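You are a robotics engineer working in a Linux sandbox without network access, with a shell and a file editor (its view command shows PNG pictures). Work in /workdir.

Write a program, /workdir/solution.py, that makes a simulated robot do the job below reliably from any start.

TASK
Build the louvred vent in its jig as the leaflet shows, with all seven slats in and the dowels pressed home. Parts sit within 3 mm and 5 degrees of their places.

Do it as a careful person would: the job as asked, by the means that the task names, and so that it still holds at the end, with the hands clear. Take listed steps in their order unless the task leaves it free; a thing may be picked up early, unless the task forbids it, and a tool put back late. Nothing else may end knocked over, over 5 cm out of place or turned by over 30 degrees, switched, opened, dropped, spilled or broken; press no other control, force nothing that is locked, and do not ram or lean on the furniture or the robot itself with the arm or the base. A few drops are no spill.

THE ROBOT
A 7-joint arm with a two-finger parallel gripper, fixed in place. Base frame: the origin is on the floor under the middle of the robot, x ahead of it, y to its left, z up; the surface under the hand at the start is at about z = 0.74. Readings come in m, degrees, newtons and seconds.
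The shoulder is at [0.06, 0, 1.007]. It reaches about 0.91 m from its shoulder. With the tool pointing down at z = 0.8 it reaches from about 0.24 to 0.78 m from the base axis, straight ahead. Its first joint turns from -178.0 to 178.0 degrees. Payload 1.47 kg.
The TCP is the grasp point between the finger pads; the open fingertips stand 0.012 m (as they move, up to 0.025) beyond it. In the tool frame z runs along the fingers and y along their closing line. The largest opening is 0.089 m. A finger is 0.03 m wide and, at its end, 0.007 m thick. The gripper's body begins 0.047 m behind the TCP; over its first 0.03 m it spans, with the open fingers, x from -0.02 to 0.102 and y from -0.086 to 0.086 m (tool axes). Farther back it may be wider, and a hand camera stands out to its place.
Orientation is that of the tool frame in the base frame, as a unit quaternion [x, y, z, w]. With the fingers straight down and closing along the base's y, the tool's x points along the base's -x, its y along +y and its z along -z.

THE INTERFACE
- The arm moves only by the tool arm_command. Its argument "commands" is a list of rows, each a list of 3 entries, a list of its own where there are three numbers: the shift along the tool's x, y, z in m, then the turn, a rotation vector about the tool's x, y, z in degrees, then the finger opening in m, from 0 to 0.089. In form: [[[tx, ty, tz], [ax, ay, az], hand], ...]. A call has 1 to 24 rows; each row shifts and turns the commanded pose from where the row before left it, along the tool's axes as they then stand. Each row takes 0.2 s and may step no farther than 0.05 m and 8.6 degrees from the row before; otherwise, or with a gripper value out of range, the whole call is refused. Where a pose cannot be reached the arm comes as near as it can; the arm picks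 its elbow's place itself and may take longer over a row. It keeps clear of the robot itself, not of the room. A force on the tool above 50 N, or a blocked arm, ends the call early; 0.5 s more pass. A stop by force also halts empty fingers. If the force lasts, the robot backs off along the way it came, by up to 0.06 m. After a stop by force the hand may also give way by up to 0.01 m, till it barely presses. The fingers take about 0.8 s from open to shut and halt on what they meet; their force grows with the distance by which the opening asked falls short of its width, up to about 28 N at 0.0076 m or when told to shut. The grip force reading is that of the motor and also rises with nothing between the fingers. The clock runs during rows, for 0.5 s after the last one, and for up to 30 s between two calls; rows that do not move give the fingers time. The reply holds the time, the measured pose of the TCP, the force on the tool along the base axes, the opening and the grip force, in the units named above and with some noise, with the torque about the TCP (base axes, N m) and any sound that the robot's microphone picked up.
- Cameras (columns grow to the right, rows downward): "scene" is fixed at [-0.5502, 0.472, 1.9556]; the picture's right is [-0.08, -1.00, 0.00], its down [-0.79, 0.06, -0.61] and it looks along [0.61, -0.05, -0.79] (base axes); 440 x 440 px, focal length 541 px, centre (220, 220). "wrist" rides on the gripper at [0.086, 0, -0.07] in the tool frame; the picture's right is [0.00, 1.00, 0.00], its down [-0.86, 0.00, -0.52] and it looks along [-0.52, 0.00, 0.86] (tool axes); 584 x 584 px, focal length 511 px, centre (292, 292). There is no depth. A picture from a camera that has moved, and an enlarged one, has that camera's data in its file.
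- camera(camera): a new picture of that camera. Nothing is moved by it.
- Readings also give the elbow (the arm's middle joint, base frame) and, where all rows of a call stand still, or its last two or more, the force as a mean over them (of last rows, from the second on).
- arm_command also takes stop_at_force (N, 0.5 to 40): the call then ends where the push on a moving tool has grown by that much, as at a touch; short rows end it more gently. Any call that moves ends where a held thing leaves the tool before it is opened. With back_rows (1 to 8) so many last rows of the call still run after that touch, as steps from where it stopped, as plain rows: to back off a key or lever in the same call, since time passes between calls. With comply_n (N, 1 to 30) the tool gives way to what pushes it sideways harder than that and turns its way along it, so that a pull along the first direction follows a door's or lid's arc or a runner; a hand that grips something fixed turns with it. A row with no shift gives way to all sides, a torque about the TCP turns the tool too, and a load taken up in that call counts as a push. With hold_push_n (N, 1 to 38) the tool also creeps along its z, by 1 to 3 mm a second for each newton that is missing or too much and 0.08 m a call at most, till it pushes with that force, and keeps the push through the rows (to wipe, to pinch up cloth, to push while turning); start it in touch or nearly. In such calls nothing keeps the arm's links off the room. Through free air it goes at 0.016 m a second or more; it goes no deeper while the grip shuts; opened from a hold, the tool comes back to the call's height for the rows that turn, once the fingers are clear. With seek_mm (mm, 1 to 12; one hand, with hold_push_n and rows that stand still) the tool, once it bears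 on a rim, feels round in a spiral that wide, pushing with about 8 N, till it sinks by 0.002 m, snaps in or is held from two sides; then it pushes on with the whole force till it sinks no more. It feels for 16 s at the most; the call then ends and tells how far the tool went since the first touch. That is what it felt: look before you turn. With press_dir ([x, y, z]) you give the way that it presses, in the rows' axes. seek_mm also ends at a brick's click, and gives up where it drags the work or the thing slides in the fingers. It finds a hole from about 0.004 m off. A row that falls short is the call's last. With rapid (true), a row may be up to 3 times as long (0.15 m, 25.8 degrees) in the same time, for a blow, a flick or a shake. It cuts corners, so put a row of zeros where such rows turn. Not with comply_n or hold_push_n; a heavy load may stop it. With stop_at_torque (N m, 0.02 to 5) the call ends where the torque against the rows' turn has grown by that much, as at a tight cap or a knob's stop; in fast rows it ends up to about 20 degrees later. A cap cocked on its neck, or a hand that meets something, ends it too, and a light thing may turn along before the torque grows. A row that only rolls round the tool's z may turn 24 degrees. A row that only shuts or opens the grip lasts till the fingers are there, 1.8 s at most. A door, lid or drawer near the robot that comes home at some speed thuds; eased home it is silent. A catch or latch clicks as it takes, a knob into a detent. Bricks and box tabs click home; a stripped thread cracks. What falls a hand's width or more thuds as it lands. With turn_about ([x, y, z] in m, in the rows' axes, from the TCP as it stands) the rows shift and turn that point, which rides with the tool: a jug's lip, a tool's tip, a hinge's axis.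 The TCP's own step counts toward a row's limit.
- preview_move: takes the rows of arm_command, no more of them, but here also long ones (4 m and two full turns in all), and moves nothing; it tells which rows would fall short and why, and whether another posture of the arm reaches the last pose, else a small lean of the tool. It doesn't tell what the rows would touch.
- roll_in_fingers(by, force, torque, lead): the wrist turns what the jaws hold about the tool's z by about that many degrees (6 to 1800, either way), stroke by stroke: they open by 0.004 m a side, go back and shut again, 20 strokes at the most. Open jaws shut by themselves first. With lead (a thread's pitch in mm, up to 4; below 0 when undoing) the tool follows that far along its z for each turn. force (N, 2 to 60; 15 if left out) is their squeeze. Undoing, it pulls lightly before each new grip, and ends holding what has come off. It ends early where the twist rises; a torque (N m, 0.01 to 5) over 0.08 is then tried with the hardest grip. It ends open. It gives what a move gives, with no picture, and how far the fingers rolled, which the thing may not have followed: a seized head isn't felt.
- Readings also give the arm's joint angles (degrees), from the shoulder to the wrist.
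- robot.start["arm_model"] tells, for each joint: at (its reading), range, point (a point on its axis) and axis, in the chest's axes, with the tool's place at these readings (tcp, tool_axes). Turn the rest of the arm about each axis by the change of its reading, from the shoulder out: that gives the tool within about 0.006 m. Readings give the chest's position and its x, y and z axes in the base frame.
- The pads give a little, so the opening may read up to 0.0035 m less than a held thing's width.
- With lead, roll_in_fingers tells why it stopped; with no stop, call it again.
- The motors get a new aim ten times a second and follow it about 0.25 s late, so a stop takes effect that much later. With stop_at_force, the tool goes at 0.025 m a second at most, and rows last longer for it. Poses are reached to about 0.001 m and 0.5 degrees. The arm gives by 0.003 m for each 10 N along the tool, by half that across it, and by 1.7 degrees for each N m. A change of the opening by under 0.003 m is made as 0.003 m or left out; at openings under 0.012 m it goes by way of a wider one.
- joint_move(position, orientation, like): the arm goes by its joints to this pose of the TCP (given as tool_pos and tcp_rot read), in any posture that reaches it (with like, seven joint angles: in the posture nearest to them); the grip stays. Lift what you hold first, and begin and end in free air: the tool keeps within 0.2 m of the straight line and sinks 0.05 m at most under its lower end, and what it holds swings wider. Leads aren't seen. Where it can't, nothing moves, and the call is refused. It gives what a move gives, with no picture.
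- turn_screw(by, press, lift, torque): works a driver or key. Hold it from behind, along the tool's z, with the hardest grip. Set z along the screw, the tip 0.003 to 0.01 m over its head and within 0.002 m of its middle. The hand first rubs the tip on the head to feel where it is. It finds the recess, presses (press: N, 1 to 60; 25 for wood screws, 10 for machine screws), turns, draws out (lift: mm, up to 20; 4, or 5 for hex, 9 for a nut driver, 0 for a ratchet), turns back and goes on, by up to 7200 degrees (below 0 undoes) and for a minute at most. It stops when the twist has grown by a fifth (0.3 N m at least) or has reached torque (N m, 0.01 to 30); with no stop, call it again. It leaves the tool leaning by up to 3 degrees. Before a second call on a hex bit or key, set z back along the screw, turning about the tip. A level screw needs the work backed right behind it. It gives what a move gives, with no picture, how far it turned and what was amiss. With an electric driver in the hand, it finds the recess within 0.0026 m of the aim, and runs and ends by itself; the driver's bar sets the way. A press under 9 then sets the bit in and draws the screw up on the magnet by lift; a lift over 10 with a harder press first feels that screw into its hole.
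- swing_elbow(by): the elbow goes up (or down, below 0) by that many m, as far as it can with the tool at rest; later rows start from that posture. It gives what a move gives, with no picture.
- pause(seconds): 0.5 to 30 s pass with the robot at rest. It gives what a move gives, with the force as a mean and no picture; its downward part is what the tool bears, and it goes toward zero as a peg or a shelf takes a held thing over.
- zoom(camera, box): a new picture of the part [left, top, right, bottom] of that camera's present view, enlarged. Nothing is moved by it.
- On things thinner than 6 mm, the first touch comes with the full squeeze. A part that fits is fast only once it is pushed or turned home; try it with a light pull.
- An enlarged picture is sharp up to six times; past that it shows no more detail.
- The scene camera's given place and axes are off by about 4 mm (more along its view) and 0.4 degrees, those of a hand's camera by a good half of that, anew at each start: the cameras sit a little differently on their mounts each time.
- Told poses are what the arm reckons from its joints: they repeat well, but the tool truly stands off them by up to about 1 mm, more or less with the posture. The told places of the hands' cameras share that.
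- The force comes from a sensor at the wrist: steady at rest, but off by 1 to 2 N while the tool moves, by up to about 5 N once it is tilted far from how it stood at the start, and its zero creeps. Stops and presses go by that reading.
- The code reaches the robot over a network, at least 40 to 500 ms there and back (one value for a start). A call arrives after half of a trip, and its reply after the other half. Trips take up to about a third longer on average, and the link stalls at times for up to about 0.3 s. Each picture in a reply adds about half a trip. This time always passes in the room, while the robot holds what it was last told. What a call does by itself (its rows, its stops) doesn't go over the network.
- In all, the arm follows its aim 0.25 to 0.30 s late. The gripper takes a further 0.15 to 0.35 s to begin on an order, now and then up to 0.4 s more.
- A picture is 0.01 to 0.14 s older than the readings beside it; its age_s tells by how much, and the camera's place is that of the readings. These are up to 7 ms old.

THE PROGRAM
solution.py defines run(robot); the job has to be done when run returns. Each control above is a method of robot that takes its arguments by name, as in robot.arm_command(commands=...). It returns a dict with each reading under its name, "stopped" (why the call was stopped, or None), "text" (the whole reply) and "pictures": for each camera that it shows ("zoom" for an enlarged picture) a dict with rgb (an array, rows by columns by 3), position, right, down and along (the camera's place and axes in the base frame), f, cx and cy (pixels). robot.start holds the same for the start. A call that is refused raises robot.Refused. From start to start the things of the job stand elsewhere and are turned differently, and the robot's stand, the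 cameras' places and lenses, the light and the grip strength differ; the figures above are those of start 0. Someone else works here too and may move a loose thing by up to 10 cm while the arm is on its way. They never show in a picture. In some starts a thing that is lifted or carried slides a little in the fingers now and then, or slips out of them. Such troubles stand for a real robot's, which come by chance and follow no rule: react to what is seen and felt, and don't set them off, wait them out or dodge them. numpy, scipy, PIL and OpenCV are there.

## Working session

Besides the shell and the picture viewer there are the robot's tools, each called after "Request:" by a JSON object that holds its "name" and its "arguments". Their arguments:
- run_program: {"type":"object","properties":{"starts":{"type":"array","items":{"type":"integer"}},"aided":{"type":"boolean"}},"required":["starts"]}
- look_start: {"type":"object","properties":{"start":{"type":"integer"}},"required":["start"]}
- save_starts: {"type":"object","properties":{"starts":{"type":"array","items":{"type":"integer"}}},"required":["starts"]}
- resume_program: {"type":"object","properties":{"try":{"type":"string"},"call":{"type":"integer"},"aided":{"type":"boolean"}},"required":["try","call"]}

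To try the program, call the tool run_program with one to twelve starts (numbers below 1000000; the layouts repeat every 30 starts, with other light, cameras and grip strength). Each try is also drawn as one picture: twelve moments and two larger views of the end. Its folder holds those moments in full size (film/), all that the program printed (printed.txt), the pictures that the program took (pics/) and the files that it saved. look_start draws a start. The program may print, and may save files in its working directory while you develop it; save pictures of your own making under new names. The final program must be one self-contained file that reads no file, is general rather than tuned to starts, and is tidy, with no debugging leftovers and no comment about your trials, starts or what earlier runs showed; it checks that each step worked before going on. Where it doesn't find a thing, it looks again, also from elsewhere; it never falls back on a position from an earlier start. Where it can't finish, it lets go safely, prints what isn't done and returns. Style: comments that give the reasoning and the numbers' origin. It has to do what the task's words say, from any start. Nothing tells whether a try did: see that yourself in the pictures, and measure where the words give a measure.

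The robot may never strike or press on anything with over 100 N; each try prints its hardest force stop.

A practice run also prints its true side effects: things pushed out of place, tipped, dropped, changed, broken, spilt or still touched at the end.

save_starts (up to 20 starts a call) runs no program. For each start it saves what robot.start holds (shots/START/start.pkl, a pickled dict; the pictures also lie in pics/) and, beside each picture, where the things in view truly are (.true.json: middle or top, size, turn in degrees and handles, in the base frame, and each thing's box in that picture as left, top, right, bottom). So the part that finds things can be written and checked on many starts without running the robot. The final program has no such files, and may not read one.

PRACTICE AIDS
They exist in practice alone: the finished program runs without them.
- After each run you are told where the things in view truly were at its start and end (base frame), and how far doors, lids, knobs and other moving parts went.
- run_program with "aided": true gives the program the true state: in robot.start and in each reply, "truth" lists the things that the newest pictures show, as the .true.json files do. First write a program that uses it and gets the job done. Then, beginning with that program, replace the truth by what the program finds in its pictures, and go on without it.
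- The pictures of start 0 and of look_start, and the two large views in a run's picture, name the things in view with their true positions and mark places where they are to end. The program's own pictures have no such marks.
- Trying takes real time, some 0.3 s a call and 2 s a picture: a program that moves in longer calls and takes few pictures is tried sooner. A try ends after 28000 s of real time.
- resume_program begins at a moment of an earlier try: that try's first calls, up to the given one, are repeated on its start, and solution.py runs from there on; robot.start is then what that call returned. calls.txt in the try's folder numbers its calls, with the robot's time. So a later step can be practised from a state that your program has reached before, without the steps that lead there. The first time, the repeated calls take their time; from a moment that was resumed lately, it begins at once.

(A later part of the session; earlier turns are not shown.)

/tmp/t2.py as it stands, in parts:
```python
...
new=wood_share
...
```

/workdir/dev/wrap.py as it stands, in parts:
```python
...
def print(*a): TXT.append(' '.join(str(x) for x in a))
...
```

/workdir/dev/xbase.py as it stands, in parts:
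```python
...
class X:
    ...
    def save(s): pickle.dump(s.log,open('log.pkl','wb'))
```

```bash
cd /workdir && sed -n 470,900p src/g_build.py
```

```text
            return False
        T = inv(drift) @ picture.tool @ self.hold
        along, _, angle = seat.error(T)
        if seat.kind is RAIL and along + RAIL.half[0] * np.sin(np.radians(angle)) < seat.travel - 0.015:
            return True   # both tails are in; if it sticks it would lift the jambs, so it is pressed home instead
        return entered and seat.guides(T)

    def back_out(self):
        """Draw the held part out of its guides; returns False if it is stuck there."""
        arm, seat = self.arm, self.engaged
        by = seat.foot(seat.frame @ seat.lies[0]) + seat.travel + 0.012 - seat.foot(arm.aim @ self.hold)
        # The first millimetres take the push off. After that a pull of 7 N would lift the whole frame.
        for T, force in ((seat.backed(arm.aim, 0.004), 20), (seat.backed(arm.aim, max(by, 0.005)), 5)):
            if arm.follow([T], step=0.004, stop_at_force=force):
                return False
        self.engaged = None
        return True

    def insert(self, seat, lie):
        """Take the held part into its seat.

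        A part that has swivelled far in the fingers is not measured well enough and has to be picked anew.
        That goes for any slat that has missed, as its thin edge hardly shows a swivel.
        """
        hold = self.hold
        for aim in AIMS:
            picture = self.snap()
            if not self.see_hold(picture):
                raise Trouble(f'the {seat.kind.name} is not seen in the fingers')
            if self.enter(seat, lie, self.see_frame(picture), aim) or not self.back_out():
                return
            if (seat.kind is SLAT or apart(hold, self.hold)[1] > 10
                    or self.kinematics.solve_from(self.before(seat, lie), self.arm.joints) is None):
                break
            self.arm.move(self.before(seat, lie), step=0.008, rest=1)
            self.arm.take_posture(self.arm.joints)
        raise Trouble(f'the {seat.name} does not go in')

    def bear(self, seat, home, idle, force, until):
        """Push on till the hand is `until` before home or has borne on with that force; returns how far it stays short.

        The arm gives sideways under a push, by up to 0.4 of it, which would cock and wedge a dowel.
        So it goes in small steps, each of which also steers the side force out (the arm gives 0.35 mm per N).
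        """
        arm, way, borne = self.arm, seat.frame[:3, 2], 0
        for _ in range(40):
            felt = np.array(arm.reply['ft_force']) - idle
            left, push = (arm.measured[:3, 3] - home[:3, 3]) @ way, felt @ way
            borne += push > force
            step = 0.35 * (felt - push * way) - np.clip(0.3 * (force + 1 - push), -1, 2) * way
            if left < until or borne > 3 or arm.follow([shift(*step * MM) @ arm.aim], rest=2):
                break
        return left

    def insert_dowel(self, seat, lie):
        """The pads hide how a dowel lies in them, so it feels for its hole. Once in, a pull would lift the jamb."""
        arm = self.arm
        home = self.see_frame(self.snap()) @ seat.frame @ lie @ inv(self.hold)
        for aim in DOWEL_AIMS:
            aside = apply(turn('z', heading(home[:3, 0])), (*aim, 0)) * MM
            arm.move(shift(*aside) @ seat.backed(home, seat.travel + 0.004), step=0.006, rest=3)
            idle = np.array(arm.reply['ft_force'])
            self.engaged = seat
            # It sinks 5 mm into its hole before the fit tightens.
            if self.bear(seat, home, idle, 3, seat.travel - 0.004) < seat.travel - 0.003:
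                self.bear(seat, home, idle, seat.push, seat.most + 1.5 * MM)
                if self.holds():
                    return
            if not self.holds() or not self.back_out():
                break
        raise Trouble(f'the {seat.name} does not go in')

    def let_go(self, way):
        """Open a little and draw the fingers back the way they came, as far as the arm reaches."""
        arm = self.arm
        self.held = self.engaged = None
        arm.set_fingers(self.grip.loose)
        arm.follow([self.planner.shifted(arm.aim, arm.joints, 0.035 * way, bend=3)[0]], step=0.009)

    def press(self, seat, spot, start, force):
        """Push a spot (in the seat's frame) home with the shut fingers; returns how far it stays short."""
        arm, hand = self.arm, Hand(0)
        room = self.room()
        point = apply(seat.frame, spot)
        options = []
        for a in range(0, 360, 90):
            T = flat(*point, heading(self.jig[:3, 0]) + a) @ DOWN @ shift(z=-tip(0))
            q = self.planner.posture(T, room)
            if q is not None and room.gap(raised(T, 0.002), hand) > 0:
                options.append((self.kinematics.strain(q) + abs(q[6] - arm.joints[6]) / 400, a, T))
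        if not options:
            raise Trouble(f'the fingers cannot get at the {seat.name}')
        home = min(options, key=lambda option: option[:2])[2]
        arm.opening = 0
        self.travel(seat.backed(home, start + 0.008), 0.085)
        idle = np.array(arm.reply['ft_force'])
        arm.follow([seat.backed(home, -0.004)], step=0.002, stop_at_force=4)
        left = (arm.measured[:3, 3] - home[:3, 3]) @ seat.frame[:3, 2]
        if left < seat.travel - 2 * MM:   # else it rests on the rim of its guides
            left = self.bear(seat, home, idle, force, -2.5 * MM)
        arm.follow([seat.backed(home, max(left, 0) + by) for by in (0.003, 0.02)], step=0.008)
        return left

    # ------------------------------------------------------------------ parts that lie awkwardly

    def free_spots(self, thing, axis):
        """Seats for a thing with this axis upright, the handiest first: at an easy reach, and near the jig."""
        kind, boxes = thing.kind, self.room(thing).boxes
        lies = [(turn('y', 90), turn('x', 90), np.eye(4))[axis] @ twin for twin in HALF_TURNS]
        if kind is SLAT and axis != 1:   # it is too thin to stand by itself
            slats = boxes_of(other for other in self.loose if other.kind is SLAT and other is not thing)
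            for block, slot in itertools.product((other for other in self.loose if other.kind is SLAT_BLOCK), SLOTS):
                T = block.pose @ shift(0, slot, SLOT_FLOOR - SLAT_BLOCK.half[2] + kind.half[axis])
                if gap(apply(T @ lies[0], kind.points), slats) > 0.012:
                    yield Seat('slot', kind, T, lies, 0.016)
            return
        spots = [flat(*apply(self.bench, (x, y, kind.half[axis])), heading(self.jig[:3, 0]) + a)
                 for a in range(0, 180, 30)
                 for x, y in itertools.product(*(np.arange(low + 0.08, high - 0.08, 0.04) for low, high in BENCH))]
        spots.sort(key=lambda T: 3 * abs(self.kinematics.radius(T[:3, 3]) - 0.42) + apart(T, self.jig)[0])
        for T in spots:
            points = apply(T @ lies[0], kind.points)
            on_bench = apply(inv(self.bench), points)[:, :2, None] - BENCH
            if (on_bench * [1, -1]).min() > 0.04 and gap(points, boxes) > 0.025:
                yield Seat('bench', kind, T, lies, 0.004)

    def set_down(self, T):
        """Lower the held part to T, or till something bears it if it has slid in the fingers.

        A slat feels for its slot, where it sinks 16 mm deeper than beside it; 8 N also set it straight in the fingers.
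        """
        arm, thing = self.arm, self.held
        in_slot, highest = thing.kind is SLAT and abs(T[2, 1]) < 0.5, 0
        self.travel(raised(T @ inv(self.hold), 0.04))
        seen = thing.kind.red and self.see_hold(self.snap())
        for aside in 2 * SLOT_AIMS:
            home = T @ shift(y=aside * MM) @ inv(self.hold)
            arm.move(raised(home, 0.036), step=0.008, rest=1)
            if not (self.holds() and arm.follow([raised(home, -0.012)], step=0.002, stop_at_force=8 if in_slot else 3)):
                raise Trouble(f'nothing was felt under the {thing.kind.name}')
            left = arm.measured[2, 3] - home[2, 3]
            highest = max(highest, left)
            if not in_slot or left < max(0.007, highest - 0.011):
                place = (arm.measured @ self.hold)[:3, 3]
                on_something = seen and left > 5 * MM
                thing.pose = pose(T[:3, :3], [*place[:2], place[2] if on_something else T[2, 3]])
                self.loose.append(thing)
                return self.let_go(T[:3, :3] @ self.grip.way)
            arm.move(raised(home, 0.036))
        raise Trouble('the slat does not go into its slot')

    def takes(self, thing, choices, room):
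        """The grips that can be taken on a thing, but for those that were tried in vain."""
        fresh = [grip for grip in choices
                 if not any(np.less(apart(thing.pose @ grip.tool, T), (0.008, 8)).all() for T in self.tried)]
        return self.planner.takes(thing, fresh, room)

    def stage(self, thing, choices, axis, onward, seat=None):
        """Move a part with one of these grips so that this axis is upright; returns whether that could be done.

        Where it is put down, one of the onward grips has to take it, and to the seat if one is given.
        """
        planner, kind, room, options = self.planner, thing.kind, self.room(thing), []
        takes = list(itertools.islice(self.takes(thing, choices, room), 8))
        for spot in itertools.islice(self.free_spots(thing, axis), 150 * bool(takes)):
            for lie in spot.lies:
                move = planner.transfer(takes, Seat(spot.name, kind, spot.frame, [lie], spot.travel), room)
                if move:
                    there = self.takes(Thing(kind, spot.frame @ lie), onward, room)
                    next_move = planner.transfer(there, seat, room) if seat else next(there, None)
                    if next_move:
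                        options.append((move[0] + next_move[0], spot.frame @ lie, move[1]))
            if len(options) > 7:
                break
        if options:
            _, T, grip = min(options, key=lambda option: option[0])
            self.pick(thing, grip)
            self.set_down(T)
        return bool(options)

    def rearrange(self, thing, seat):
        """Bring a part that cannot be built in from where it lies one move nearer to that; returns whether it could.

        One that lies on its side is stood on end, where the fingers get at its other faces. If it lies too
        cramped for the leaning hand that this takes, it is first moved into the open.
        """
        kind = thing.kind
        upright, sideways, inverted = ([grip for grip in FALLEN_GRIPS[kind] if round(grip.way[2]) == up]
                                       for up in (1, 0, -1))
        upright = CARRYING_GRIPS[kind] + upright * thing.stray
        tipping = [grip for grip in sideways + inverted if grip.lean >= 45]
        return self.stage(thing, upright, 2, FITTING_GRIPS[kind], seat) or thing.stray and (
            self.stage(thing, tipping, 0, upright)
            or self.stage(thing, sideways, 1, tipping)
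            or self.stage(thing, upright + inverted, 2, upright + tipping))

    def drag(self, thing):
        """Slide a part that no grip gets at into the open, with the shut fingertips pressed on it."""
        arm, room, hand, options = self.arm, self.room(thing), bare_hand(0), []
        above = thing.pose[:3, 3] + 0.4 * UP
        top = above - UP * first_hit(above, -UP[None], thing.boxes)[0]
        points = apply(raised(thing.pose, 2 * MM), thing.kind.points)
        for a, b in itertools.product(range(0, 360, 30), range(0, 360, 45)):
            by, T = 0.05 * turn('z', a)[:3, 0], flat(*top, heading(thing.pose[:3, 0]) + b) @ DOWN @ shift(z=-tip(0))
            on_bench = apply(inv(self.bench), top + by)[:2, None] - BENCH
            gaps = [gap(points + part * by, room.boxes) for part in (0, 0.3, 1)]
            if (on_bench * [1, -1]).min() > 0.04 and gaps[1] > min(gaps[0], 0) - MM:
                cost = sum(self.planner.stand(shift(*part * by) @ T, UP, room, hand)[0] for part in (0, 1))
                options.append((cost - gaps[2] / 0.01, T, by))
        cost, T, by = min(options, key=lambda option: option[0], default=(np.inf, None, None))
        if cost == np.inf:
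            self.tried = []   # all that is left is to try the same grips again
            raise Trouble(f'no grip takes the {thing.kind.name} from where it lies')
        arm.opening = 0
        self.travel(raised(T, 0.02))
        if arm.follow([raised(T, -0.006)], step=0.002, stop_at_force=4):
            arm.follow([shift(*by) @ raised(arm.aim, -MM)], step=0.005, stop_at_force=12)
        self.rise(0.04)
        thing.stray = True
        self.take_stock([thing.kind])

    def rake_in(self, strip):
        room, options = self.room(), []
        for rake, along in itertools.product(RAKES, np.arange(-0.16, 0.161, 0.04)):
            T = strip.pose @ shift(along) @ rake.tool
            inward = -T[:3, 0] * [1, 1, 0] / np.linalg.norm(T[:2, 0])
            if inward @ (T[:3, 3] - self.kinematics.shoulder) < 0:
                cost, _ = self.planner.stand(T, UP, room, bare_hand(OPEN))
                options.append((rake.cost + cost + abs(along) / 0.04, T, inward))
        cost, T, inward = min(options, key=lambda option: option[0])
        if cost == np.inf:
            raise Trouble('a cover strip is out of reach')
        arm = self.arm
        self.hover(T, UP)
        if not arm.follow([raised(T, 0.03), T], step=0.005, stop_at_force=4):
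            arm.follow([shift(*inward * 0.09) @ T], step=0.005, stop_at_force=6)
        arm.follow([shift(*-inward * 0.006) @ arm.aim, raised(arm.aim, 0.06)], step=0.01)
        self.loose.remove(strip)
        self.take_stock([STRIP])

    # ------------------------------------------------------------------ the steps

    def plan(self, seat):
        """The handiest loose part for the seat, its grip and how it is to lie there.

        A fallen part goes first, as it may lie on others.
        """
        for _ in range(5):
            things = sorted((thing for thing in self.loose if thing.kind is seat.kind),
                            key=lambda thing: (not thing.stray, self.kinematics.radius(thing.pose[:3, 3])))
            if not things:
                raise Trouble(f'no {seat.kind.name} is to be found')
            for stray in (True, False):
                group = [thing for thing in things if thing.stray == stray]
                for thing in group:
                    room = self.room(thing)
                    # The grips for building in are too exact to be taken on a part that leans by over 4 degrees.
                    plan = thing.pose[2, 2] > 0.997 and self.planner.transfer(
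                        self.takes(thing, FITTING_GRIPS[seat.kind], room), seat, room)
                    if plan:
                        return thing, *plan[1:]
                if any(self.rearrange(thing, seat) for thing in group):
                    break
            else:
                far = self.kinematics.radius(things[0].pose[:3, 3]) > 0.55
                (self.rake_in if seat.kind is STRIP and far else self.drag)(things[0])
        raise Trouble(f'no grip takes the {seat.name} to its place')

    def fetch(self, seat):
        """Get a part into the seat's guides, unless one has fallen in by itself."""
        thing = next((thing for thing in self.loose if thing.kind is seat.kind and seat.guides(thing.pose)), None)
        if thing:
            self.loose.remove(thing)
        else:
            thing, grip, lie = self.plan(seat)
            self.pick(thing, grip)
            self.travel(self.before(seat, lie))
            (self.insert_dowel if seat.kind is DOWEL else self.insert)(seat, lie)
            thing.pose = self.arm.measured @ self.hold
            self.let_go(seat.frame[:3, 2])
        thing.short = seat.least if seat.kind is DOWEL else seat.error(thing.pose)[0]
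        thing.pose = seat.frame @ seat.lies[0]
        self.built[seat.name] = thing

    def build_in(self, name):
        seat = self.seat(name)
        kind = seat.kind
        if name not in self.built:
            self.fetch(seat)
        thing = self.built[name]
        if kind is not SLAT:
            # A dowel's press fit takes 10 to 14 N. A part is home where twice that gains no more way.
            for force in (28, 36):
                if thing.short > (1.5 if kind is DOWEL else 2) * MM:
                    thing.short = self.press(seat, (0, 0, kind.half[0 if kind is DOWEL else 2]), seat.travel, force)
            if thing.short > 2.8 * MM:
                if thing.short > seat.tight:   # it rests on something and has to come off again
                    self.strike_off(name)
                raise Trouble(f'the {name} stands {thing.short / MM:.0f} mm proud')
        for _ in range(3):
            left = self.check(name)
            if left < 2 * MM:
                self.done.add(name)
                self.tried = []
                return
            if kind is SLAT:   # its own weight has not taken it all the way
                self.press(seat, (0, -0.0028, SLAT_HALF[2] - 0.0006), left, 10)
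        raise Trouble(f'the {name} stays {left / MM:.0f} mm short of home')

    def check(self, name):
        """How far a part that was let go of shows from home; it is struck off if no picture shows it there."""
        first = STEPS[name][1] or -np.sign(self.arm.joints[6])
        for side in (first, -first):
            pictures = self.look_into_jig(side)
            left = self.see_seated(self.seat(name), pictures)
            if left is not None:
                return left
        self.strike_off(name)
        raise Trouble(f'the {name} is not seen in its place')

    def strike_off(self, name):
        thing = self.built.pop(name)
        thing.stray = True
        self.loose.append(thing)
        self.done.discard(name)

    def put_back(self):
        """To where it came from; or to a free spot, if it came from where it had fallen."""
        thing, grip = self.held, copy.copy(self.grip)
        grip.tool = inv(self.hold)
        for spot in itertools.islice(self.free_spots(thing, 1 if abs(grip.way[1]) > 0.5 else 2), 150 * thing.stray):
            plan = self.planner.transfer([(0, grip, self.arm.joints)], spot, self.room())
            if plan:
                return self.set_down(spot.frame @ plan[2])
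        return self.set_down(thing.pose)

    def free_hand(self):
        """Put down what is still in the hand, at worst on what lies under it, and lift the hand off the work."""
        arm = self.arm
        for attempt in range(3):
            with contextlib.suppress(Trouble):
                arm.follow([arm.aim])
                if not self.holds() or self.engaged and not self.back_out():
                    break
                if attempt == 2:
                    height = self.hand().lowest(arm.aim) - self.level
                    arm.follow([raised(arm.aim, -height - 0.02)], step=0.005, stop_at_force=3)
                    break
                if attempt:
                    self.held.stray = True
                    self.rise(0.03)
                self.put_back()
        if self.held:
            thing, seat = self.held, self.engaged
            thing.pose = arm.measured @ self.hold
            if not seat:   # till it is seen, take it to have fallen straight down
                thing.pose = raised(thing.pose, self.level - apply(thing.pose, thing.kind.points)[:, 2].min())
            thing.stray = True
            self.loose.append(thing)
            self.let_go(seat.frame[:3, 2] if seat else UP)
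        self.rise(0.04)

    def recover(self):
        """After a trouble, look at everything afresh.

        Till a rail joins them, a jamb may have been knocked out; after that, only the whole frame.
        """
        self.free_hand()
        if len(self.built) <= len(JAMBS):
            for name in list(self.built):
                with contextlib.suppress(Trouble):
                    self.check(name)
        elif not any(self.see_seated(self.seat(name), pictures) is not None
                     for pictures in map(self.look_into_jig, SIDES) for name in list(self.built)[:4]):
            raise Trouble('the frame is no longer in its jig')
        if self.measured_up:
            self.take_stock([STEPS[self.to_do()[0]][0]])

    def prepare(self):
        self.find_jig()
        pictures = self.survey()
        self.leaflet = find_leaflet(pictures, self.bench, AREA)
        self.feel_plate()
        self.calibrate()
        self.measured_up = True
        self.take_stock(PARTS, pictures)

    def to_do(self):
        return [name for name in STEPS if name not in self.done]

    def work(self):
        """Take the steps in their order; give up after ten troubles in a row."""
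        troubles = 0
        for _ in range(3 * len(STEPS)):
            if not self.to_do() or troubles == 10:
                return
            try:
                if troubles:
                    self.recover()
                if not self.measured_up:
                    self.prepare()
                self.build_in(self.to_do()[0])
                troubles = 0
            except (Trouble, self.robot.Refused, ValueError) as trouble:   # the last from a fit with nothing to go by
                print(f'Trouble: {trouble}.')
                troubles += 1


def run(robot):
    builder = Builder(robot)
    try:
        builder.work()
    finally:
        if builder.to_do():
            with contextlib.suppress(Trouble, robot.Refused):
                builder.free_hand()
                builder.rise(0.1)
            print('Not done: ' + ', '.join(builder.to_do()) + '.')
        else:   # the last check has left the hand 0.2 m over the work
            print('The vent is built.')
```

```bash
cd /workdir && sed -n 80,200p runs/045_start157/calls.txt | tr '\n' ';' ; echo; grep -v "arm_command$\|camera$\|joint_move$" runs/045_start157/calls.txt; ls runs/045_start157/film; ls dev; cat dev/mk.py
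```

```text
80 186.1 s arm_command;81 187.1 s arm_command;82 188.5 s joint_move;83 188.7 s camera;84 191.2 s arm_command;85 194.8 s arm_command;86 196.8 s arm_command;87 198.5 s arm_command;88 204.3 s arm_command;89 206.6 s arm_command;90 206.9 s camera;91 209.8 s arm_command;92 214.6 s arm_command;93 216.3 s arm_command;94 216.6 s camera;95 219.6 s arm_command;96 221.2 s arm_command;97 226.4 s arm_command;98 226.7 s camera;99 232.7 s arm_command;100 237.3 s arm_command;101 239.1 s joint_move;102 239.4 s camera;103 241.8 s arm_command;104 245.3 s arm_command;105 247.3 s arm_command;106 249.1 s arm_command;107 254.5 s arm_command;108 255.5 s arm_command;109 256.8 s arm_command;110 257.8 s arm_command;111 263.0 s arm_command;112 264.0 s arm_command;113 265.0 s arm_command;114 266.1 s joint_move;115 266.4 s camera;116 269.2 s arm_command;117 273.9 s arm_command;118 275.6 s arm_command;119 277.2 s arm_command;120 278.2 s arm_command;121 280.8 s arm_command;122 285.0 s arm_command;123 286.4 s joint_move;124 286.7 s camera;125 292.6 s arm_command;126 294.9 s arm_command;127 296.2 s joint_move;128 296.5 s camera;129 301.6 s arm_command;130 303.3 s joint_move;131 303.6 s camera;132 307.0 s arm_command;133 307.2 s camera;134 310.8 s arm_command;135 312.1 s joint_move;136 312.4 s camera;137 316.0 s arm_command;138 316.3 s camera;139 319.8 s arm_command;140 320.1 s camera;141 323.8 s arm_command;142 324.1 s camera;143 327.6 s arm_command;144 328.9 s joint_move;145 329.1 s camera;146 332.5 s arm_command;147 332.8 s camera;148 344.7 s arm_command;149 346.5 s arm_command;150 347.8 s joint_move;151 349.1 s joint_move;152 350.3 s joint_move;153 351.6 s joint_move;154 351.9 s camera;155 354.3 s arm_command;156 357.9 s arm_command;157 359.9 s arm_command;158 361.7 s arm_command;159 367.1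 s arm_command;160 367.4 s camera;161 371.0 s arm_command;162 373.3 s arm_command;163 377.3 s arm_command;164 377.6 s camera;165 380.6 s arm_command;166 382.2 s arm_command;167 385.8 s arm_command;168 387.7 s joint_move;169 387.9 s camera;170 392.1 s arm_command;171 393.6 s joint_move;172 393.9 s camera;173 396.3 s arm_command;174 399.8 s arm_command;175 401.8 s arm_command;176 403.6 s arm_command;177 409.2 s arm_command;178 410.2 s arm_command;179 410.5 s camera;180 414.0 s arm_command;181 416.4 s arm_command;182 420.4 s arm_command;183 420.6 s camera;184 423.8 s arm_command;185 425.5 s arm_command;186 428.5 s arm_command;187 429.9 s joint_move;188 430.1 s camera;189 435.4 s arm_command;190 436.6 s joint_move;191 437.9 s joint_move;192 438.1 s camera;193 440.6 s arm_command;194 444.2 s arm_command;195 446.6 s arm_command;196 448.3 s arm_command;197 454.1 s arm_command;198 459.7 s arm_command;199 460.7 s arm_command;200 461.0 s camera;
00_0s.png
01_41s.png
02_100s.png
03_144s.png
04_210s.png
05_302s.png
06_485s.png
07_679s.png
08_841s.png
09_982s.png
10_1211s.png
11_1369s.png
cal5.pkl
cal8.pkl
ctx.sh
d1.py
d2.py
d3.py
e1.py
e2.py
e3.py
e4.py
ed.py
f1.py
f2.py
f3.py
h1.py
h10.py
h11.py
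h12.py
h2.py
h3.py
h4.py
h5.py
h6.py
h7.py
h8.py
h9.py
jigs.pkl
jigs.py
kin.py
lay0.pkl
lay1.pkl
lay10.pkl
lay11.pkl
lay13.pkl
lay15.pkl
lay19.pkl
lay3.pkl
lay4.pkl
lay5.pkl
lay6.pkl
lay7.pkl
lay8.pkl
lay9.pkl
leaf.pkl
lg.sh
lib.py
m2.py
m3.py
meas.py
mk.py
mkd.sh
mont.py
ov.py
plantest.py
s1.py
sets.py
st1.py
st2.py
st3.py
st4.py
sum.sh
sv.py
sw1.py
sw2.py
t1.py
t2.py
t3.py
t4.py
t5.py
t6.py
why.py
wrap.py
x1.py
x2.py
x3.py
x4.py
x5.py
x6.py
x7.py
x8.py
x_slat.py
xbase.py
import sys,glob,pickle
# mk.py final | mk.py first last [run]
src=''.join(open(f).read() for f in sorted(glob.glob('/workdir/src/*.py')))
if sys.argv[1]!='final':
    first,last=int(sys.argv[1]),int(sys.argv[2]); st=None
    if len(sys.argv)>3:
        r=sys.argv[3].split(':'); d=glob.glob('/workdir/runs/%03d_start%s'%(int(r[0]),r[1] if r[1:] else '*'))[0]; st=open(d+'/state%s.pkl'%(r[2] if r[2:] else first),'rb').read(); print(d,'call',pickle.loads(st)['call'])
    src+=open('/workdir/dev/wrap.py').read()+'\nFIRST,LAST=%d,%d\nSTATE=%s\n'%(first,last,'pickle.loads(%r)'%st if st else None)
    src+=open(sys.argv[4]).read() if len(sys.argv)>4 else 'EXTRA=None\n'
open('/workdir/solution.py','w').write(src)
```

```bash
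cd /workdir && cat dev/mont.py | head -30; python - <<'E'
from PIL import Image, ImageDraw
import glob
fs=sorted(glob.glob('runs/045_start157/pics/*_wrist.png'))
fs=[f for f in fs if 58<=int(f.split('/')[-1][:3])<=200]
print([f.split('/')[-1][:3] for f in fs])
sel=[f for f in fs if int(f.split('/')[-1][:3]) in range(105,175)]
W=Image.new('RGB',(4*400,3*400))
for i,f in enumerate(sel[:12]):
    im=Image.open(f).resize((400,400)); ImageDraw.Draw(im).text((5,5),f.split('/')[-1],fill=(255,255,0)); W.paste(im,(400*(i%4),400*(i//4)))
W.save('pics/v.png')
E
```

```text
import sys,pickle,cv2,numpy as np
def mont(ims,cols,out,size=None):
    if size: ims=[cv2.resize(i,(size,size),interpolation=cv2.INTER_AREA) for i in ims]
    ims=list(ims)
    while len(ims)%cols: ims.append(np.zeros_like(ims[0]))
    m=np.vstack([np.hstack(ims[r:r+cols]) for r in range(0,len(ims),cols)])
    cv2.imwrite(out,m[:,:,::-1])
if __name__=='__main__':
    import glob
    run=glob.glob('/workdir/runs/%03d_*'%int(sys.argv[1]))[0]
    L=pickle.load(open(run+'/log.pkl','rb'))
    idx=eval(sys.argv[2]); print([L[i][0] for i in idx])
    mont([L[i][1]['rgb'] for i in idx],int(sys.argv[3]),'/workdir/pics/v.png',int(sys.argv[4]) if len(sys.argv)>4 else None)
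['058', '065', '071', '076', '080', '082', '085', '087', '091', '093', '096', '099', '107', '115', '120', '125', '130', '144', '155', '159', '163', '165', '168', '170', '173', '175', '178', '180', '188', '195', '199']
```

View /workdir/pics/v.png

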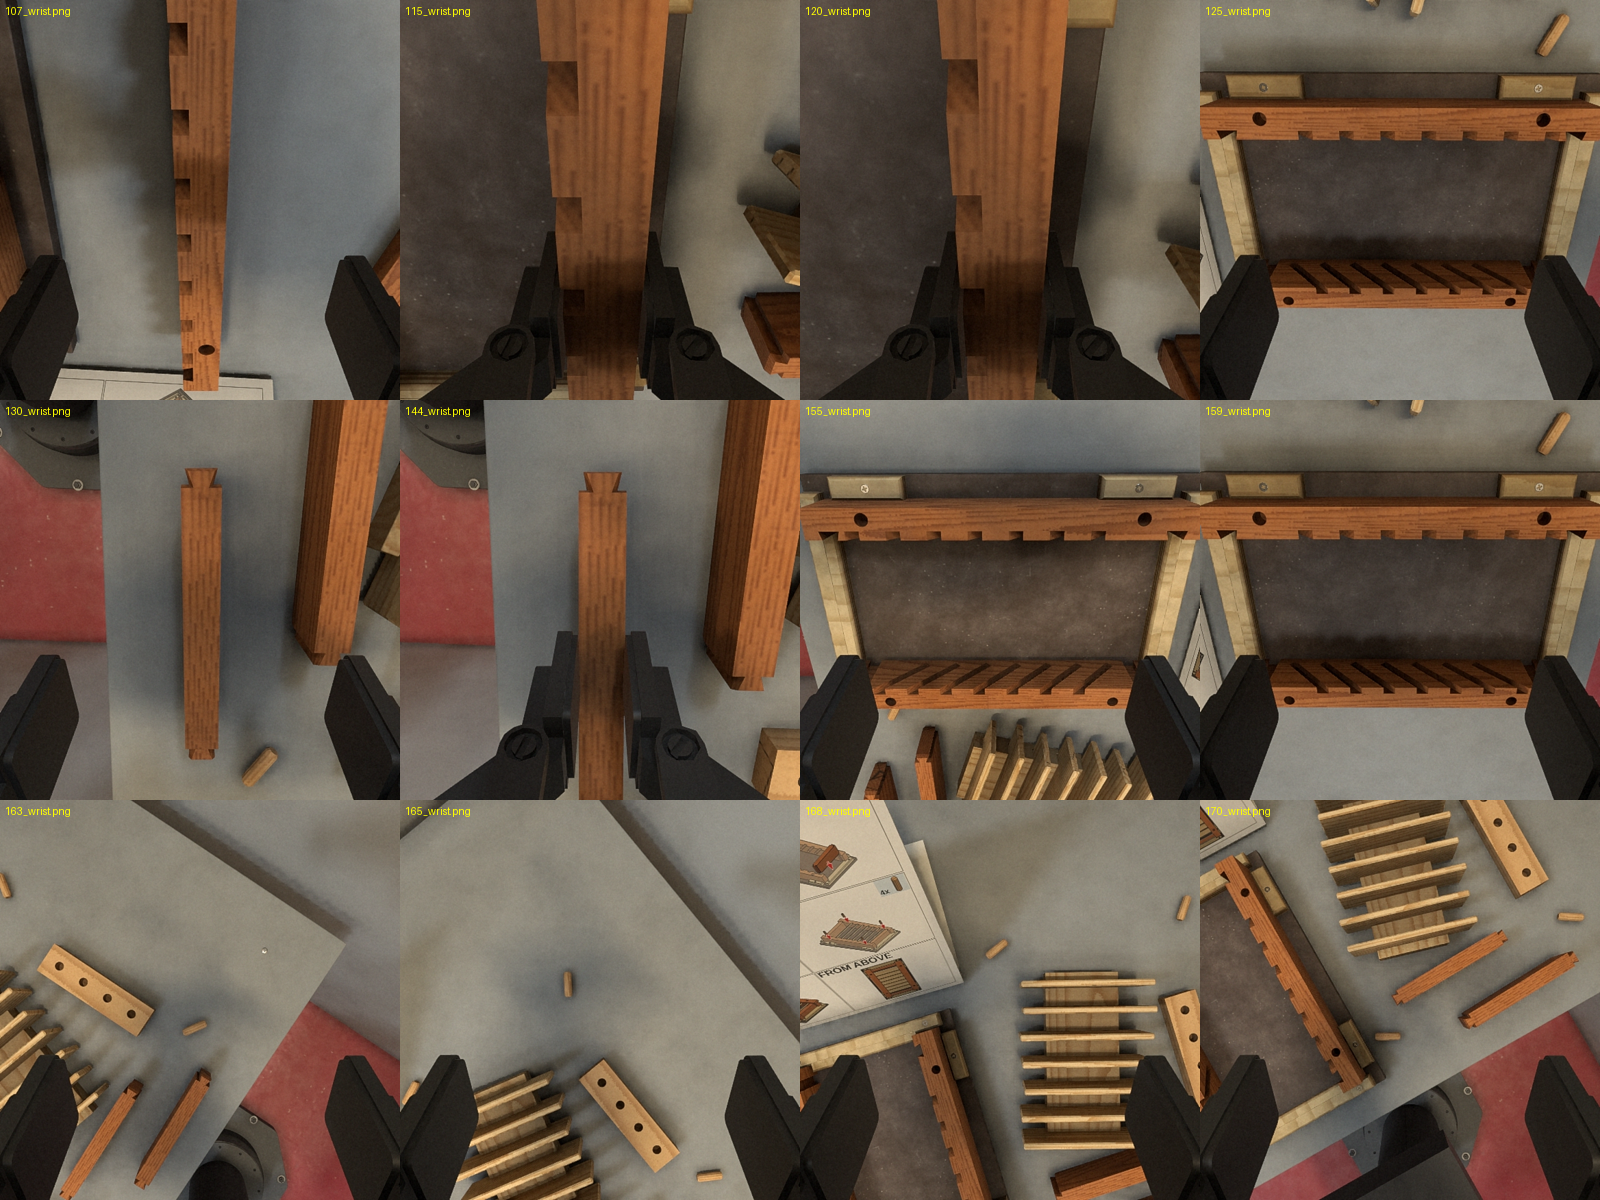

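```bash
cd /workdir && cat > solution.py <<'E'
def run(robot):
    print(robot.start['text'])
E
python - <<'E'
from PIL import Image, ImageDraw
import glob
fs=sorted(glob.glob('/workdir/runs/045_start157/pics/*_wrist.png'))
sel=[f for f in fs if int(f.split('/')[-1][:3]) in range(0,100)]
print(len(sel))
W=Image.new('RGB',(6*300,5*300))
for i,f in enumerate(sel[:30]):
    im=Image.open(f).resize((300,300)); ImageDraw.Draw(im).text((5,5),f.split('/')[-1],fill=(255,255,0)); W.paste(im,(300*(i%6),300*(i//6)))
W.save('/workdir/pics/v.png')
E
```

```text
26
```

View /workdir/pics/v.png

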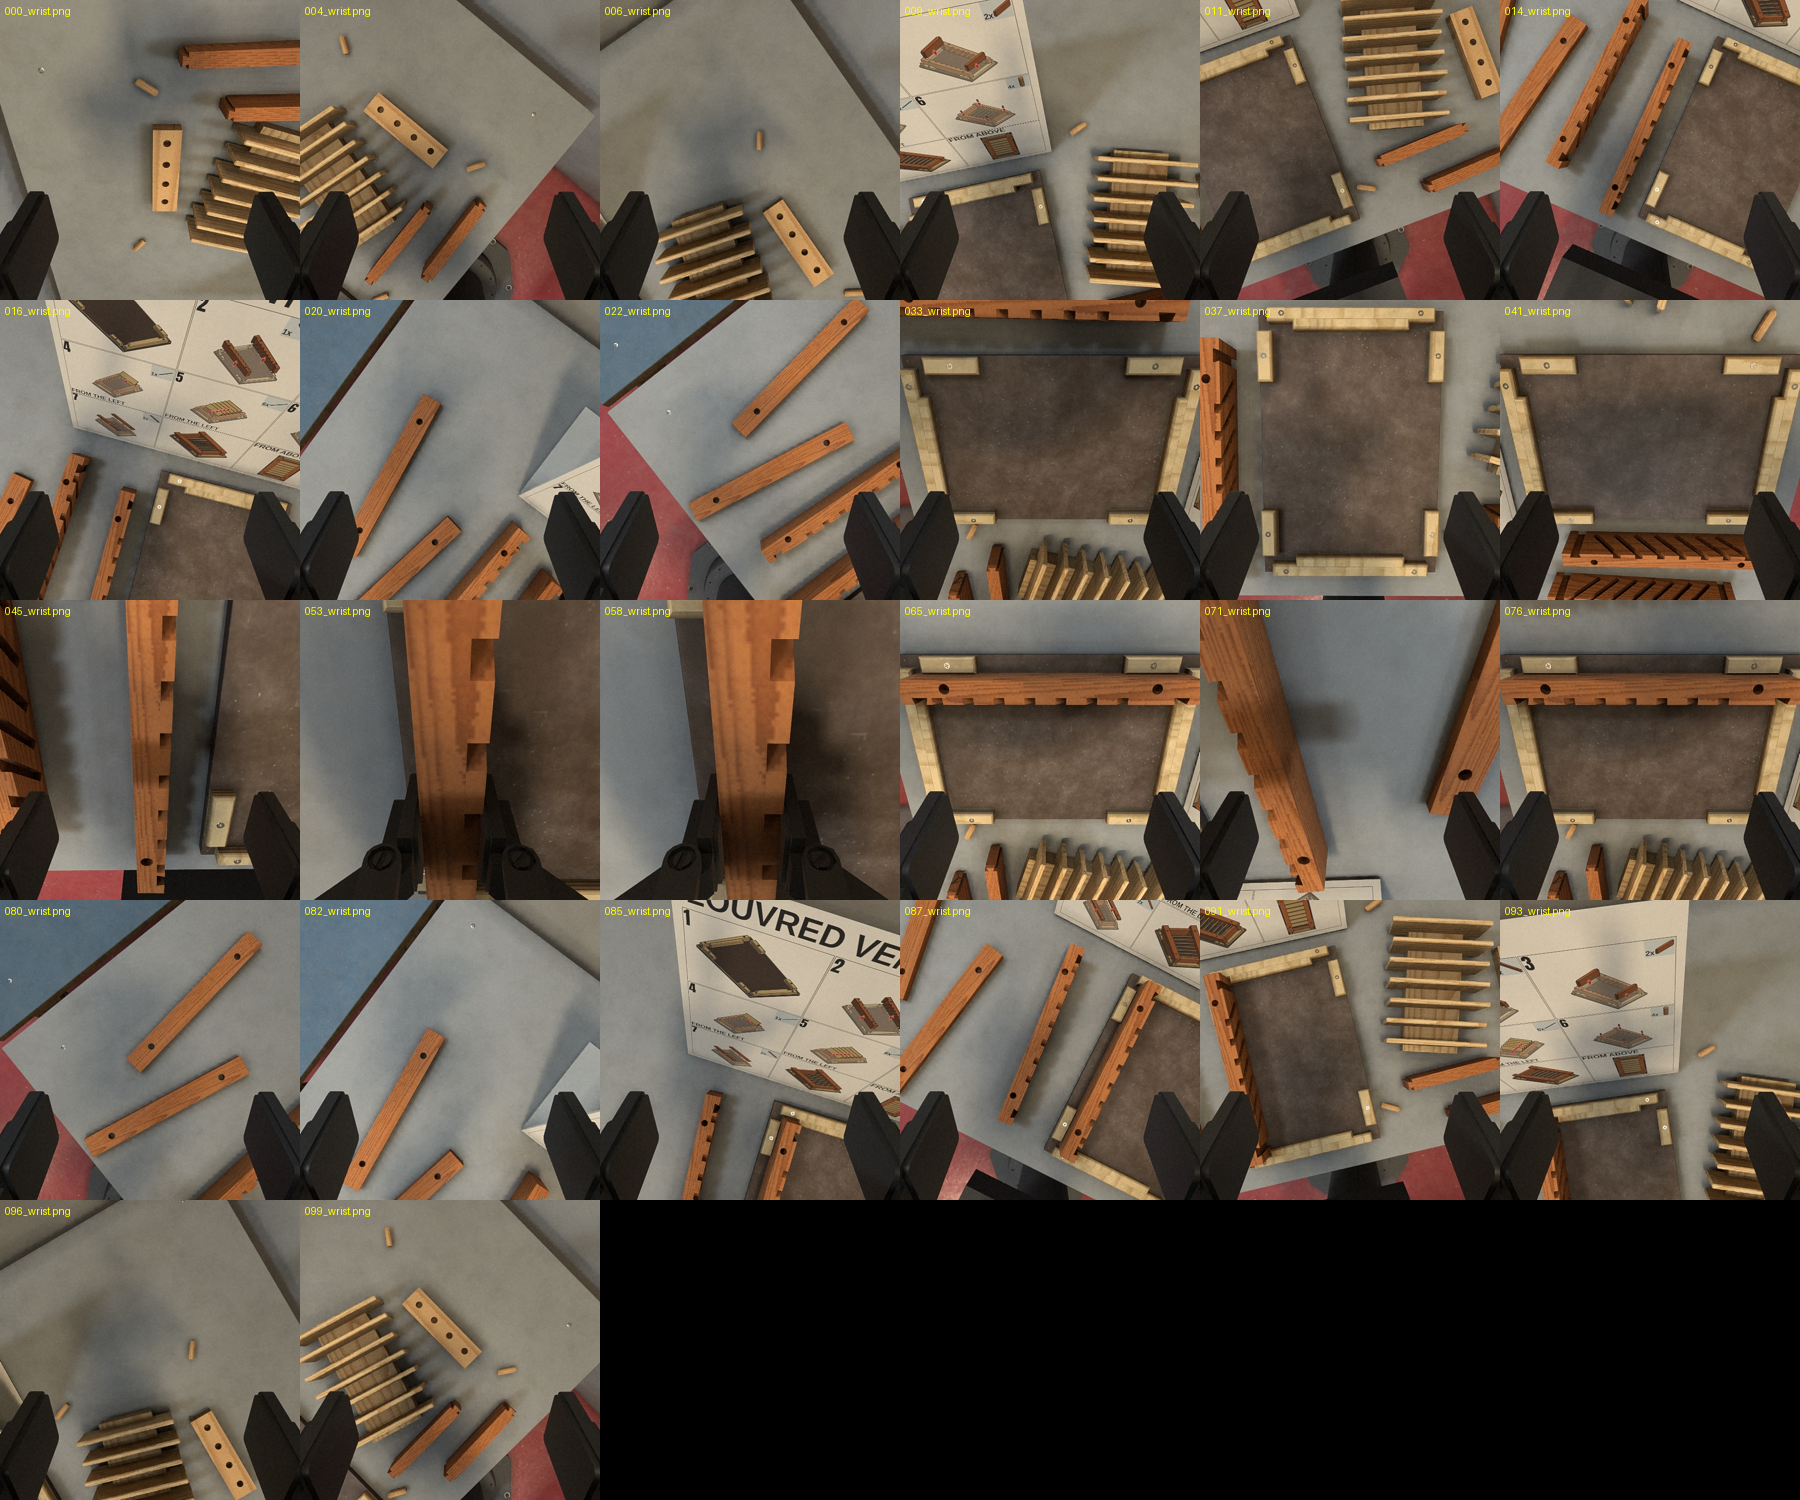

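Request:
{"name": "resume_program", "arguments": {"try": "045_start157", "call": 107}}

```text
start 157: the program ran to its end; ended at 255 s after 0 calls; force stops 1, the hardest at 50 N; side effects: louvre end1 is still touched; picture: runs/046_start157/film.png
truly, at the start (base frame, m): jamb middle [0.424, 0.172, 0.763], turned 179.0 degrees; end rail middle [0.3, -0.299, 0.763], turned -178.0 degrees; cover strip middle [0.402, 0.378, 0.747], turned 169.0 degrees; jamb middle [0.461, 0.271, 0.763], turned -4.0 degrees; end rail middle [0.365, -0.239, 0.763], turned 1.0 degrees; cover strip middle [0.549, 0.486, 0.747], turned -173.0 degrees; slat middle [0.598, -0.271, 0.773], turned -106.0 degrees; slat middle [0.567, -0.264, 0.773], turned -106.0 degrees; slat middle [0.539, -0.252, 0.773], turned -106.0 degrees; slat middle [0.508, -0.245, 0.773], turned -106.0 degrees; slat middle [0.478, -0.238, 0.773], turned -106.0 degrees; slat middle [0.449, -0.226, 0.773], turned -106.0 degrees; slat middle [0.419, -0.219, 0.773], turned -106.0 degrees; dowel middle [0.327, -0.132, 0.745], turned -27.0 degrees; dowel middle [0.345, -0.413, 0.745], turned 148.0 degrees; dowel middle [0.652, -0.43, 0.745], turned 54.0 degrees
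truly, at the end (base frame, m): jamb middle [0.451, 0.092, 0.775], turned 180.0 degrees; end rail middle [0.319, -0.021, 0.811], turned 179.0 degrees; cover strip middle [0.402, 0.378, 0.747], turned 169.0 degrees; jamb middle [0.45, -0.073, 0.775], turned -180.0 degrees; end rail middle [0.365, -0.239, 0.763], turned 1.0 degrees; cover strip middle [0.549, 0.486, 0.747], turned -173.0 degrees; slat middle [0.598, -0.271, 0.773], turned -106.0 degrees; slat middle [0.567, -0.264, 0.773], turned -106.0 degrees; slat middle [0.539, -0.252, 0.773], turned -106.0 degrees; slat middle [0.508, -0.245, 0.773], turned -106.0 degrees; slat middle [0.478, -0.238, 0.773], turned -106.0 degrees; slat middle [0.449, -0.226, 0.773], turned -106.0 degrees; slat middle [0.419, -0.219, 0.773], turned -106.0 degrees; dowel middle [0.345, -0.413, 0.745], turned 148.0 degrees; slat block middle [0.508, -0.245, 0.752], turned -106.0 degrees; dowel block middle [0.475, -0.385, 0.75], turned -90.0 degrees
time_s: 254.5
tool_pos: [0.3192, -0.0157, 0.8618]
tcp_rot: [0.703, 0.699, 0.096, -0.091]
ft_force: [0.4, 2.1, 2.4]
torque: [-0.04, -0.12, 0.01]
width: 0.0179
grip_force: 28.1
joint angles: [-25.1, -32.0, 11.5, 163.9, 25.9, 54.3, -121.7]
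elbow: [-0.037, 0.057, 1.2829]
joints allow a turn about the tool's z of: [330.0, -120.0]
chest position: [0.0, 0.0002, 1.0069]
chest axes: [[1.0, 0.0, 0.0], [0.0, 1.0, -0.0001], [0.0, 0.0001, 1.0]]
stops so far: 1, the hardest at 50 N
```

Request:
{"name": "resume_program", "arguments": {"try": "045_start157", "call": 97}}

```text
start 157: the program ran to its end; ended at 226 s after 0 calls; force stops 1, the hardest at 50 N; side effects: none; picture: runs/047_start157/film.png
truly, at the start (base frame, m): jamb middle [0.424, 0.172, 0.763], turned 179.0 degrees; end rail middle [0.3, -0.299, 0.763], turned -178.0 degrees; cover strip middle [0.402, 0.378, 0.747], turned 169.0 degrees; jamb middle [0.461, 0.271, 0.763], turned -4.0 degrees; end rail middle [0.365, -0.239, 0.763], turned 1.0 degrees; cover strip middle [0.549, 0.486, 0.747], turned -173.0 degrees; slat middle [0.598, -0.271, 0.773], turned -106.0 degrees; slat middle [0.567, -0.264, 0.773], turned -106.0 degrees; slat middle [0.539, -0.252, 0.773], turned -106.0 degrees; slat middle [0.508, -0.245, 0.773], turned -106.0 degrees; slat middle [0.478, -0.238, 0.773], turned -106.0 degrees; slat middle [0.449, -0.226, 0.773], turned -106.0 degrees; slat middle [0.419, -0.219, 0.773], turned -106.0 degrees; dowel middle [0.327, -0.132, 0.745], turned -27.0 degrees; dowel middle [0.345, -0.413, 0.745], turned 148.0 degrees; dowel middle [0.652, -0.43, 0.745], turned 54.0 degrees
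truly, at the end (base frame, m): jamb middle [0.451, 0.092, 0.775], turned 180.0 degrees; end rail middle [0.3, -0.299, 0.763], turned -178.0 degrees; cover strip middle [0.402, 0.378, 0.747], turned 169.0 degrees; jamb middle [0.449, -0.072, 0.775], turned 180.0 degrees; end rail middle [0.365, -0.239, 0.763], turned 1.0 degrees; cover strip middle [0.549, 0.486, 0.747], turned -173.0 degrees; slat middle [0.598, -0.271, 0.773], turned -106.0 degrees; slat middle [0.567, -0.264, 0.773], turned -106.0 degrees; slat middle [0.539, -0.252, 0.773], turned -106.0 degrees; slat middle [0.508, -0.245, 0.773], turned -106.0 degrees; slat middle [0.478, -0.238, 0.773], turned -106.0 degrees; slat middle [0.449, -0.226, 0.773], turned -106.0 degrees; slat middle [0.419, -0.219, 0.773], turned -106.0 degrees; dowel middle [0.327, -0.132, 0.745], turned -27.0 degrees; dowel middle [0.345, -0.413, 0.745], turned 148.0 degrees; slat block middle [0.508, -0.245, 0.752], turned -106.0 degrees
time_s: 226.4
tool_pos: [0.4491, -0.0518, 0.9726]
tcp_rot: [0.707, -0.705, 0.039, 0.038]
ft_force: [-0.4, 0.3, -0.5]
mean force: [-0.33, 0.05, -0.41]
torque: [-0.06, -0.06, 0.0]
width: 0.089
grip_force: 0.1
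joint angles: [-2.1, -15.4, -2.1, 132.3, -7.5, 62.7, 89.2]
elbow: [0.033, -0.001, 1.3031]
joints allow a turn about the tool's z of: [90.0, -310.0]
chest position: [0.0, 0.0001, 1.0069]
chest axes: [[1.0, 0.0, 0.0], [0.0, 1.0, 0.0], [0.0, 0.0, 1.0]]
stops so far: 1, the hardest at 50 N
```

Request:
{"name": "resume_program", "arguments": {"try": "045_start157", "call": 47}}

```text
start 157: the program ran to its end; ended at 112 s after 0 calls; force stops 1, the hardest at 50 N; side effects: none; picture: runs/048_start157/film.png
truly, at the start (base frame, m): jamb middle [0.424, 0.172, 0.763], turned 179.0 degrees; end rail middle [0.3, -0.299, 0.763], turned -178.0 degrees; cover strip middle [0.402, 0.378, 0.747], turned 169.0 degrees; jamb middle [0.461, 0.271, 0.763], turned -4.0 degrees; end rail middle [0.365, -0.239, 0.763], turned 1.0 degrees; cover strip middle [0.549, 0.486, 0.747], turned -173.0 degrees; slat middle [0.598, -0.271, 0.773], turned -106.0 degrees; slat middle [0.567, -0.264, 0.773], turned -106.0 degrees; slat middle [0.539, -0.252, 0.773], turned -106.0 degrees; slat middle [0.508, -0.245, 0.773], turned -106.0 degrees; slat middle [0.478, -0.238, 0.773], turned -106.0 degrees; slat middle [0.449, -0.226, 0.773], turned -106.0 degrees; slat middle [0.419, -0.219, 0.773], turned -106.0 degrees; dowel middle [0.327, -0.132, 0.745], turned -27.0 degrees; dowel middle [0.345, -0.413, 0.745], turned 148.0 degrees; dowel middle [0.652, -0.43, 0.745], turned 54.0 degrees
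truly, at the end (base frame, m): jamb middle [0.451, 0.092, 0.775], turned 180.0 degrees; end rail middle [0.3, -0.299, 0.763], turned -178.0 degrees; cover strip middle [0.402, 0.378, 0.747], turned 169.0 degrees; jamb middle [0.461, 0.271, 0.763], turned -4.0 degrees; end rail middle [0.365, -0.239, 0.763], turned 1.0 degrees; cover strip middle [0.549, 0.486, 0.747], turned -173.0 degrees; slat middle [0.598, -0.271, 0.773], turned -106.0 degrees; slat middle [0.567, -0.264, 0.773], turned -106.0 degrees; slat middle [0.539, -0.252, 0.773], turned -106.0 degrees; slat middle [0.508, -0.245, 0.773], turned -106.0 degrees; slat middle [0.478, -0.238, 0.773], turned -106.0 degrees; slat middle [0.449, -0.226, 0.773], turned -106.0 degrees; slat middle [0.419, -0.219, 0.773], turned -106.0 degrees; dowel middle [0.327, -0.132, 0.745], turned -27.0 degrees; dowel middle [0.345, -0.413, 0.745], turned 148.0 degrees; leaflet middle [0.744, 0.077, 0.873], turned -91.0 degrees
time_s: 112.3
tool_pos: [0.4509, 0.0717, 0.9719]
tcp_rot: [0.707, 0.705, 0.037, -0.037]
ft_force: [-0.4, 0.1, -0.2]
mean force: [-0.28, 0.21, -0.12]
torque: [-0.01, -0.05, 0.0]
width: 0.089
grip_force: 0.1
joint angles: [13.0, -14.6, -5.3, 131.6, 5.3, 62.2, -84.5]
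elbow: [0.039, -0.01, 1.3041]
joints allow a turn about the tool's z of: [270.0, -90.0]
chest position: [0.0, 0.0001, 1.0069]
chest axes: [[1.0, 0.0, 0.0], [0.0, 1.0, 0.0], [0.0, 0.0, 1.0]]
stops so far: 1, the hardest at 50 N
```

Request:
{"name": "resume_program", "arguments": {"try": "045_start157", "call": 21}}

```text
start 157: the program ran to its end; ended at 46 s after 0 calls; force stops 1, the hardest at 50 N; side effects: none; picture: runs/049_start157/film.png
truly, at the start (base frame, m): jamb middle [0.424, 0.172, 0.763], turned 179.0 degrees; end rail middle [0.3, -0.299, 0.763], turned -178.0 degrees; cover strip middle [0.402, 0.378, 0.747], turned 169.0 degrees; jamb middle [0.461, 0.271, 0.763], turned -4.0 degrees; end rail middle [0.365, -0.239, 0.763], turned 1.0 degrees; cover strip middle [0.549, 0.486, 0.747], turned -173.0 degrees; slat middle [0.598, -0.271, 0.773], turned -106.0 degrees; slat middle [0.567, -0.264, 0.773], turned -106.0 degrees; slat middle [0.539, -0.252, 0.773], turned -106.0 degrees; slat middle [0.508, -0.245, 0.773], turned -106.0 degrees; slat middle [0.478, -0.238, 0.773], turned -106.0 degrees; slat middle [0.449, -0.226, 0.773], turned -106.0 degrees; slat middle [0.419, -0.219, 0.773], turned -106.0 degrees; dowel middle [0.327, -0.132, 0.745], turned -27.0 degrees; dowel middle [0.345, -0.413, 0.745], turned 148.0 degrees; dowel middle [0.652, -0.43, 0.745], turned 54.0 degrees
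truly, at the end (base frame, m): jamb middle [0.424, 0.172, 0.763], turned 179.0 degrees; end rail middle [0.3, -0.299, 0.763], turned -178.0 degrees; cover strip middle [0.402, 0.378, 0.747], turned 169.0 degrees; jamb middle [0.461, 0.271, 0.763], turned -4.0 degrees; end rail middle [0.365, -0.239, 0.763], turned 1.0 degrees; cover strip middle [0.549, 0.486, 0.747], turned -173.0 degrees; slat middle [0.598, -0.271, 0.773], turned -106.0 degrees; slat middle [0.478, -0.238, 0.773], turned -106.0 degrees; slat middle [0.449, -0.226, 0.773], turned -106.0 degrees; slat middle [0.419, -0.219, 0.773], turned -106.0 degrees; dowel middle [0.327, -0.132, 0.745], turned -27.0 degrees; dowel middle [0.345, -0.413, 0.745], turned 148.0 degrees; slat block middle [0.508, -0.245, 0.752], turned -106.0 degrees; leaflet middle [0.744, 0.077, 0.873], turned -91.0 degrees; dowel block middle [0.475, -0.385, 0.75], turned -90.0 degrees
time_s: 45.4
tool_pos: [0.4472, 0.0101, 0.7764]
tcp_rot: [1.0, 0.014, 0.001, -0.001]
ft_force: [0.4, 0.2, -0.2]
torque: [-0.03, 0.04, 0.0]
width: 0.0
grip_force: 19.0
joint angles: [14.8, 6.7, -12.9, 146.2, 3.6, 27.2, -2.9]
elbow: [0.145, 0.01, 1.2919]
joints allow a turn about the tool's z of: [180.0, -170.0]
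chest position: [0.0, 0.0001, 1.0069]
chest axes: [[1.0, 0.0, 0.0], [0.0, 1.0, 0.0], [0.0, 0.0, 1.0]]
stops so far: 1, the hardest at 50 N
stopped in row 10: the force on the tool passed its limit at 50 N (the readings are from after the stop); the commanded pose is now the measured one
```

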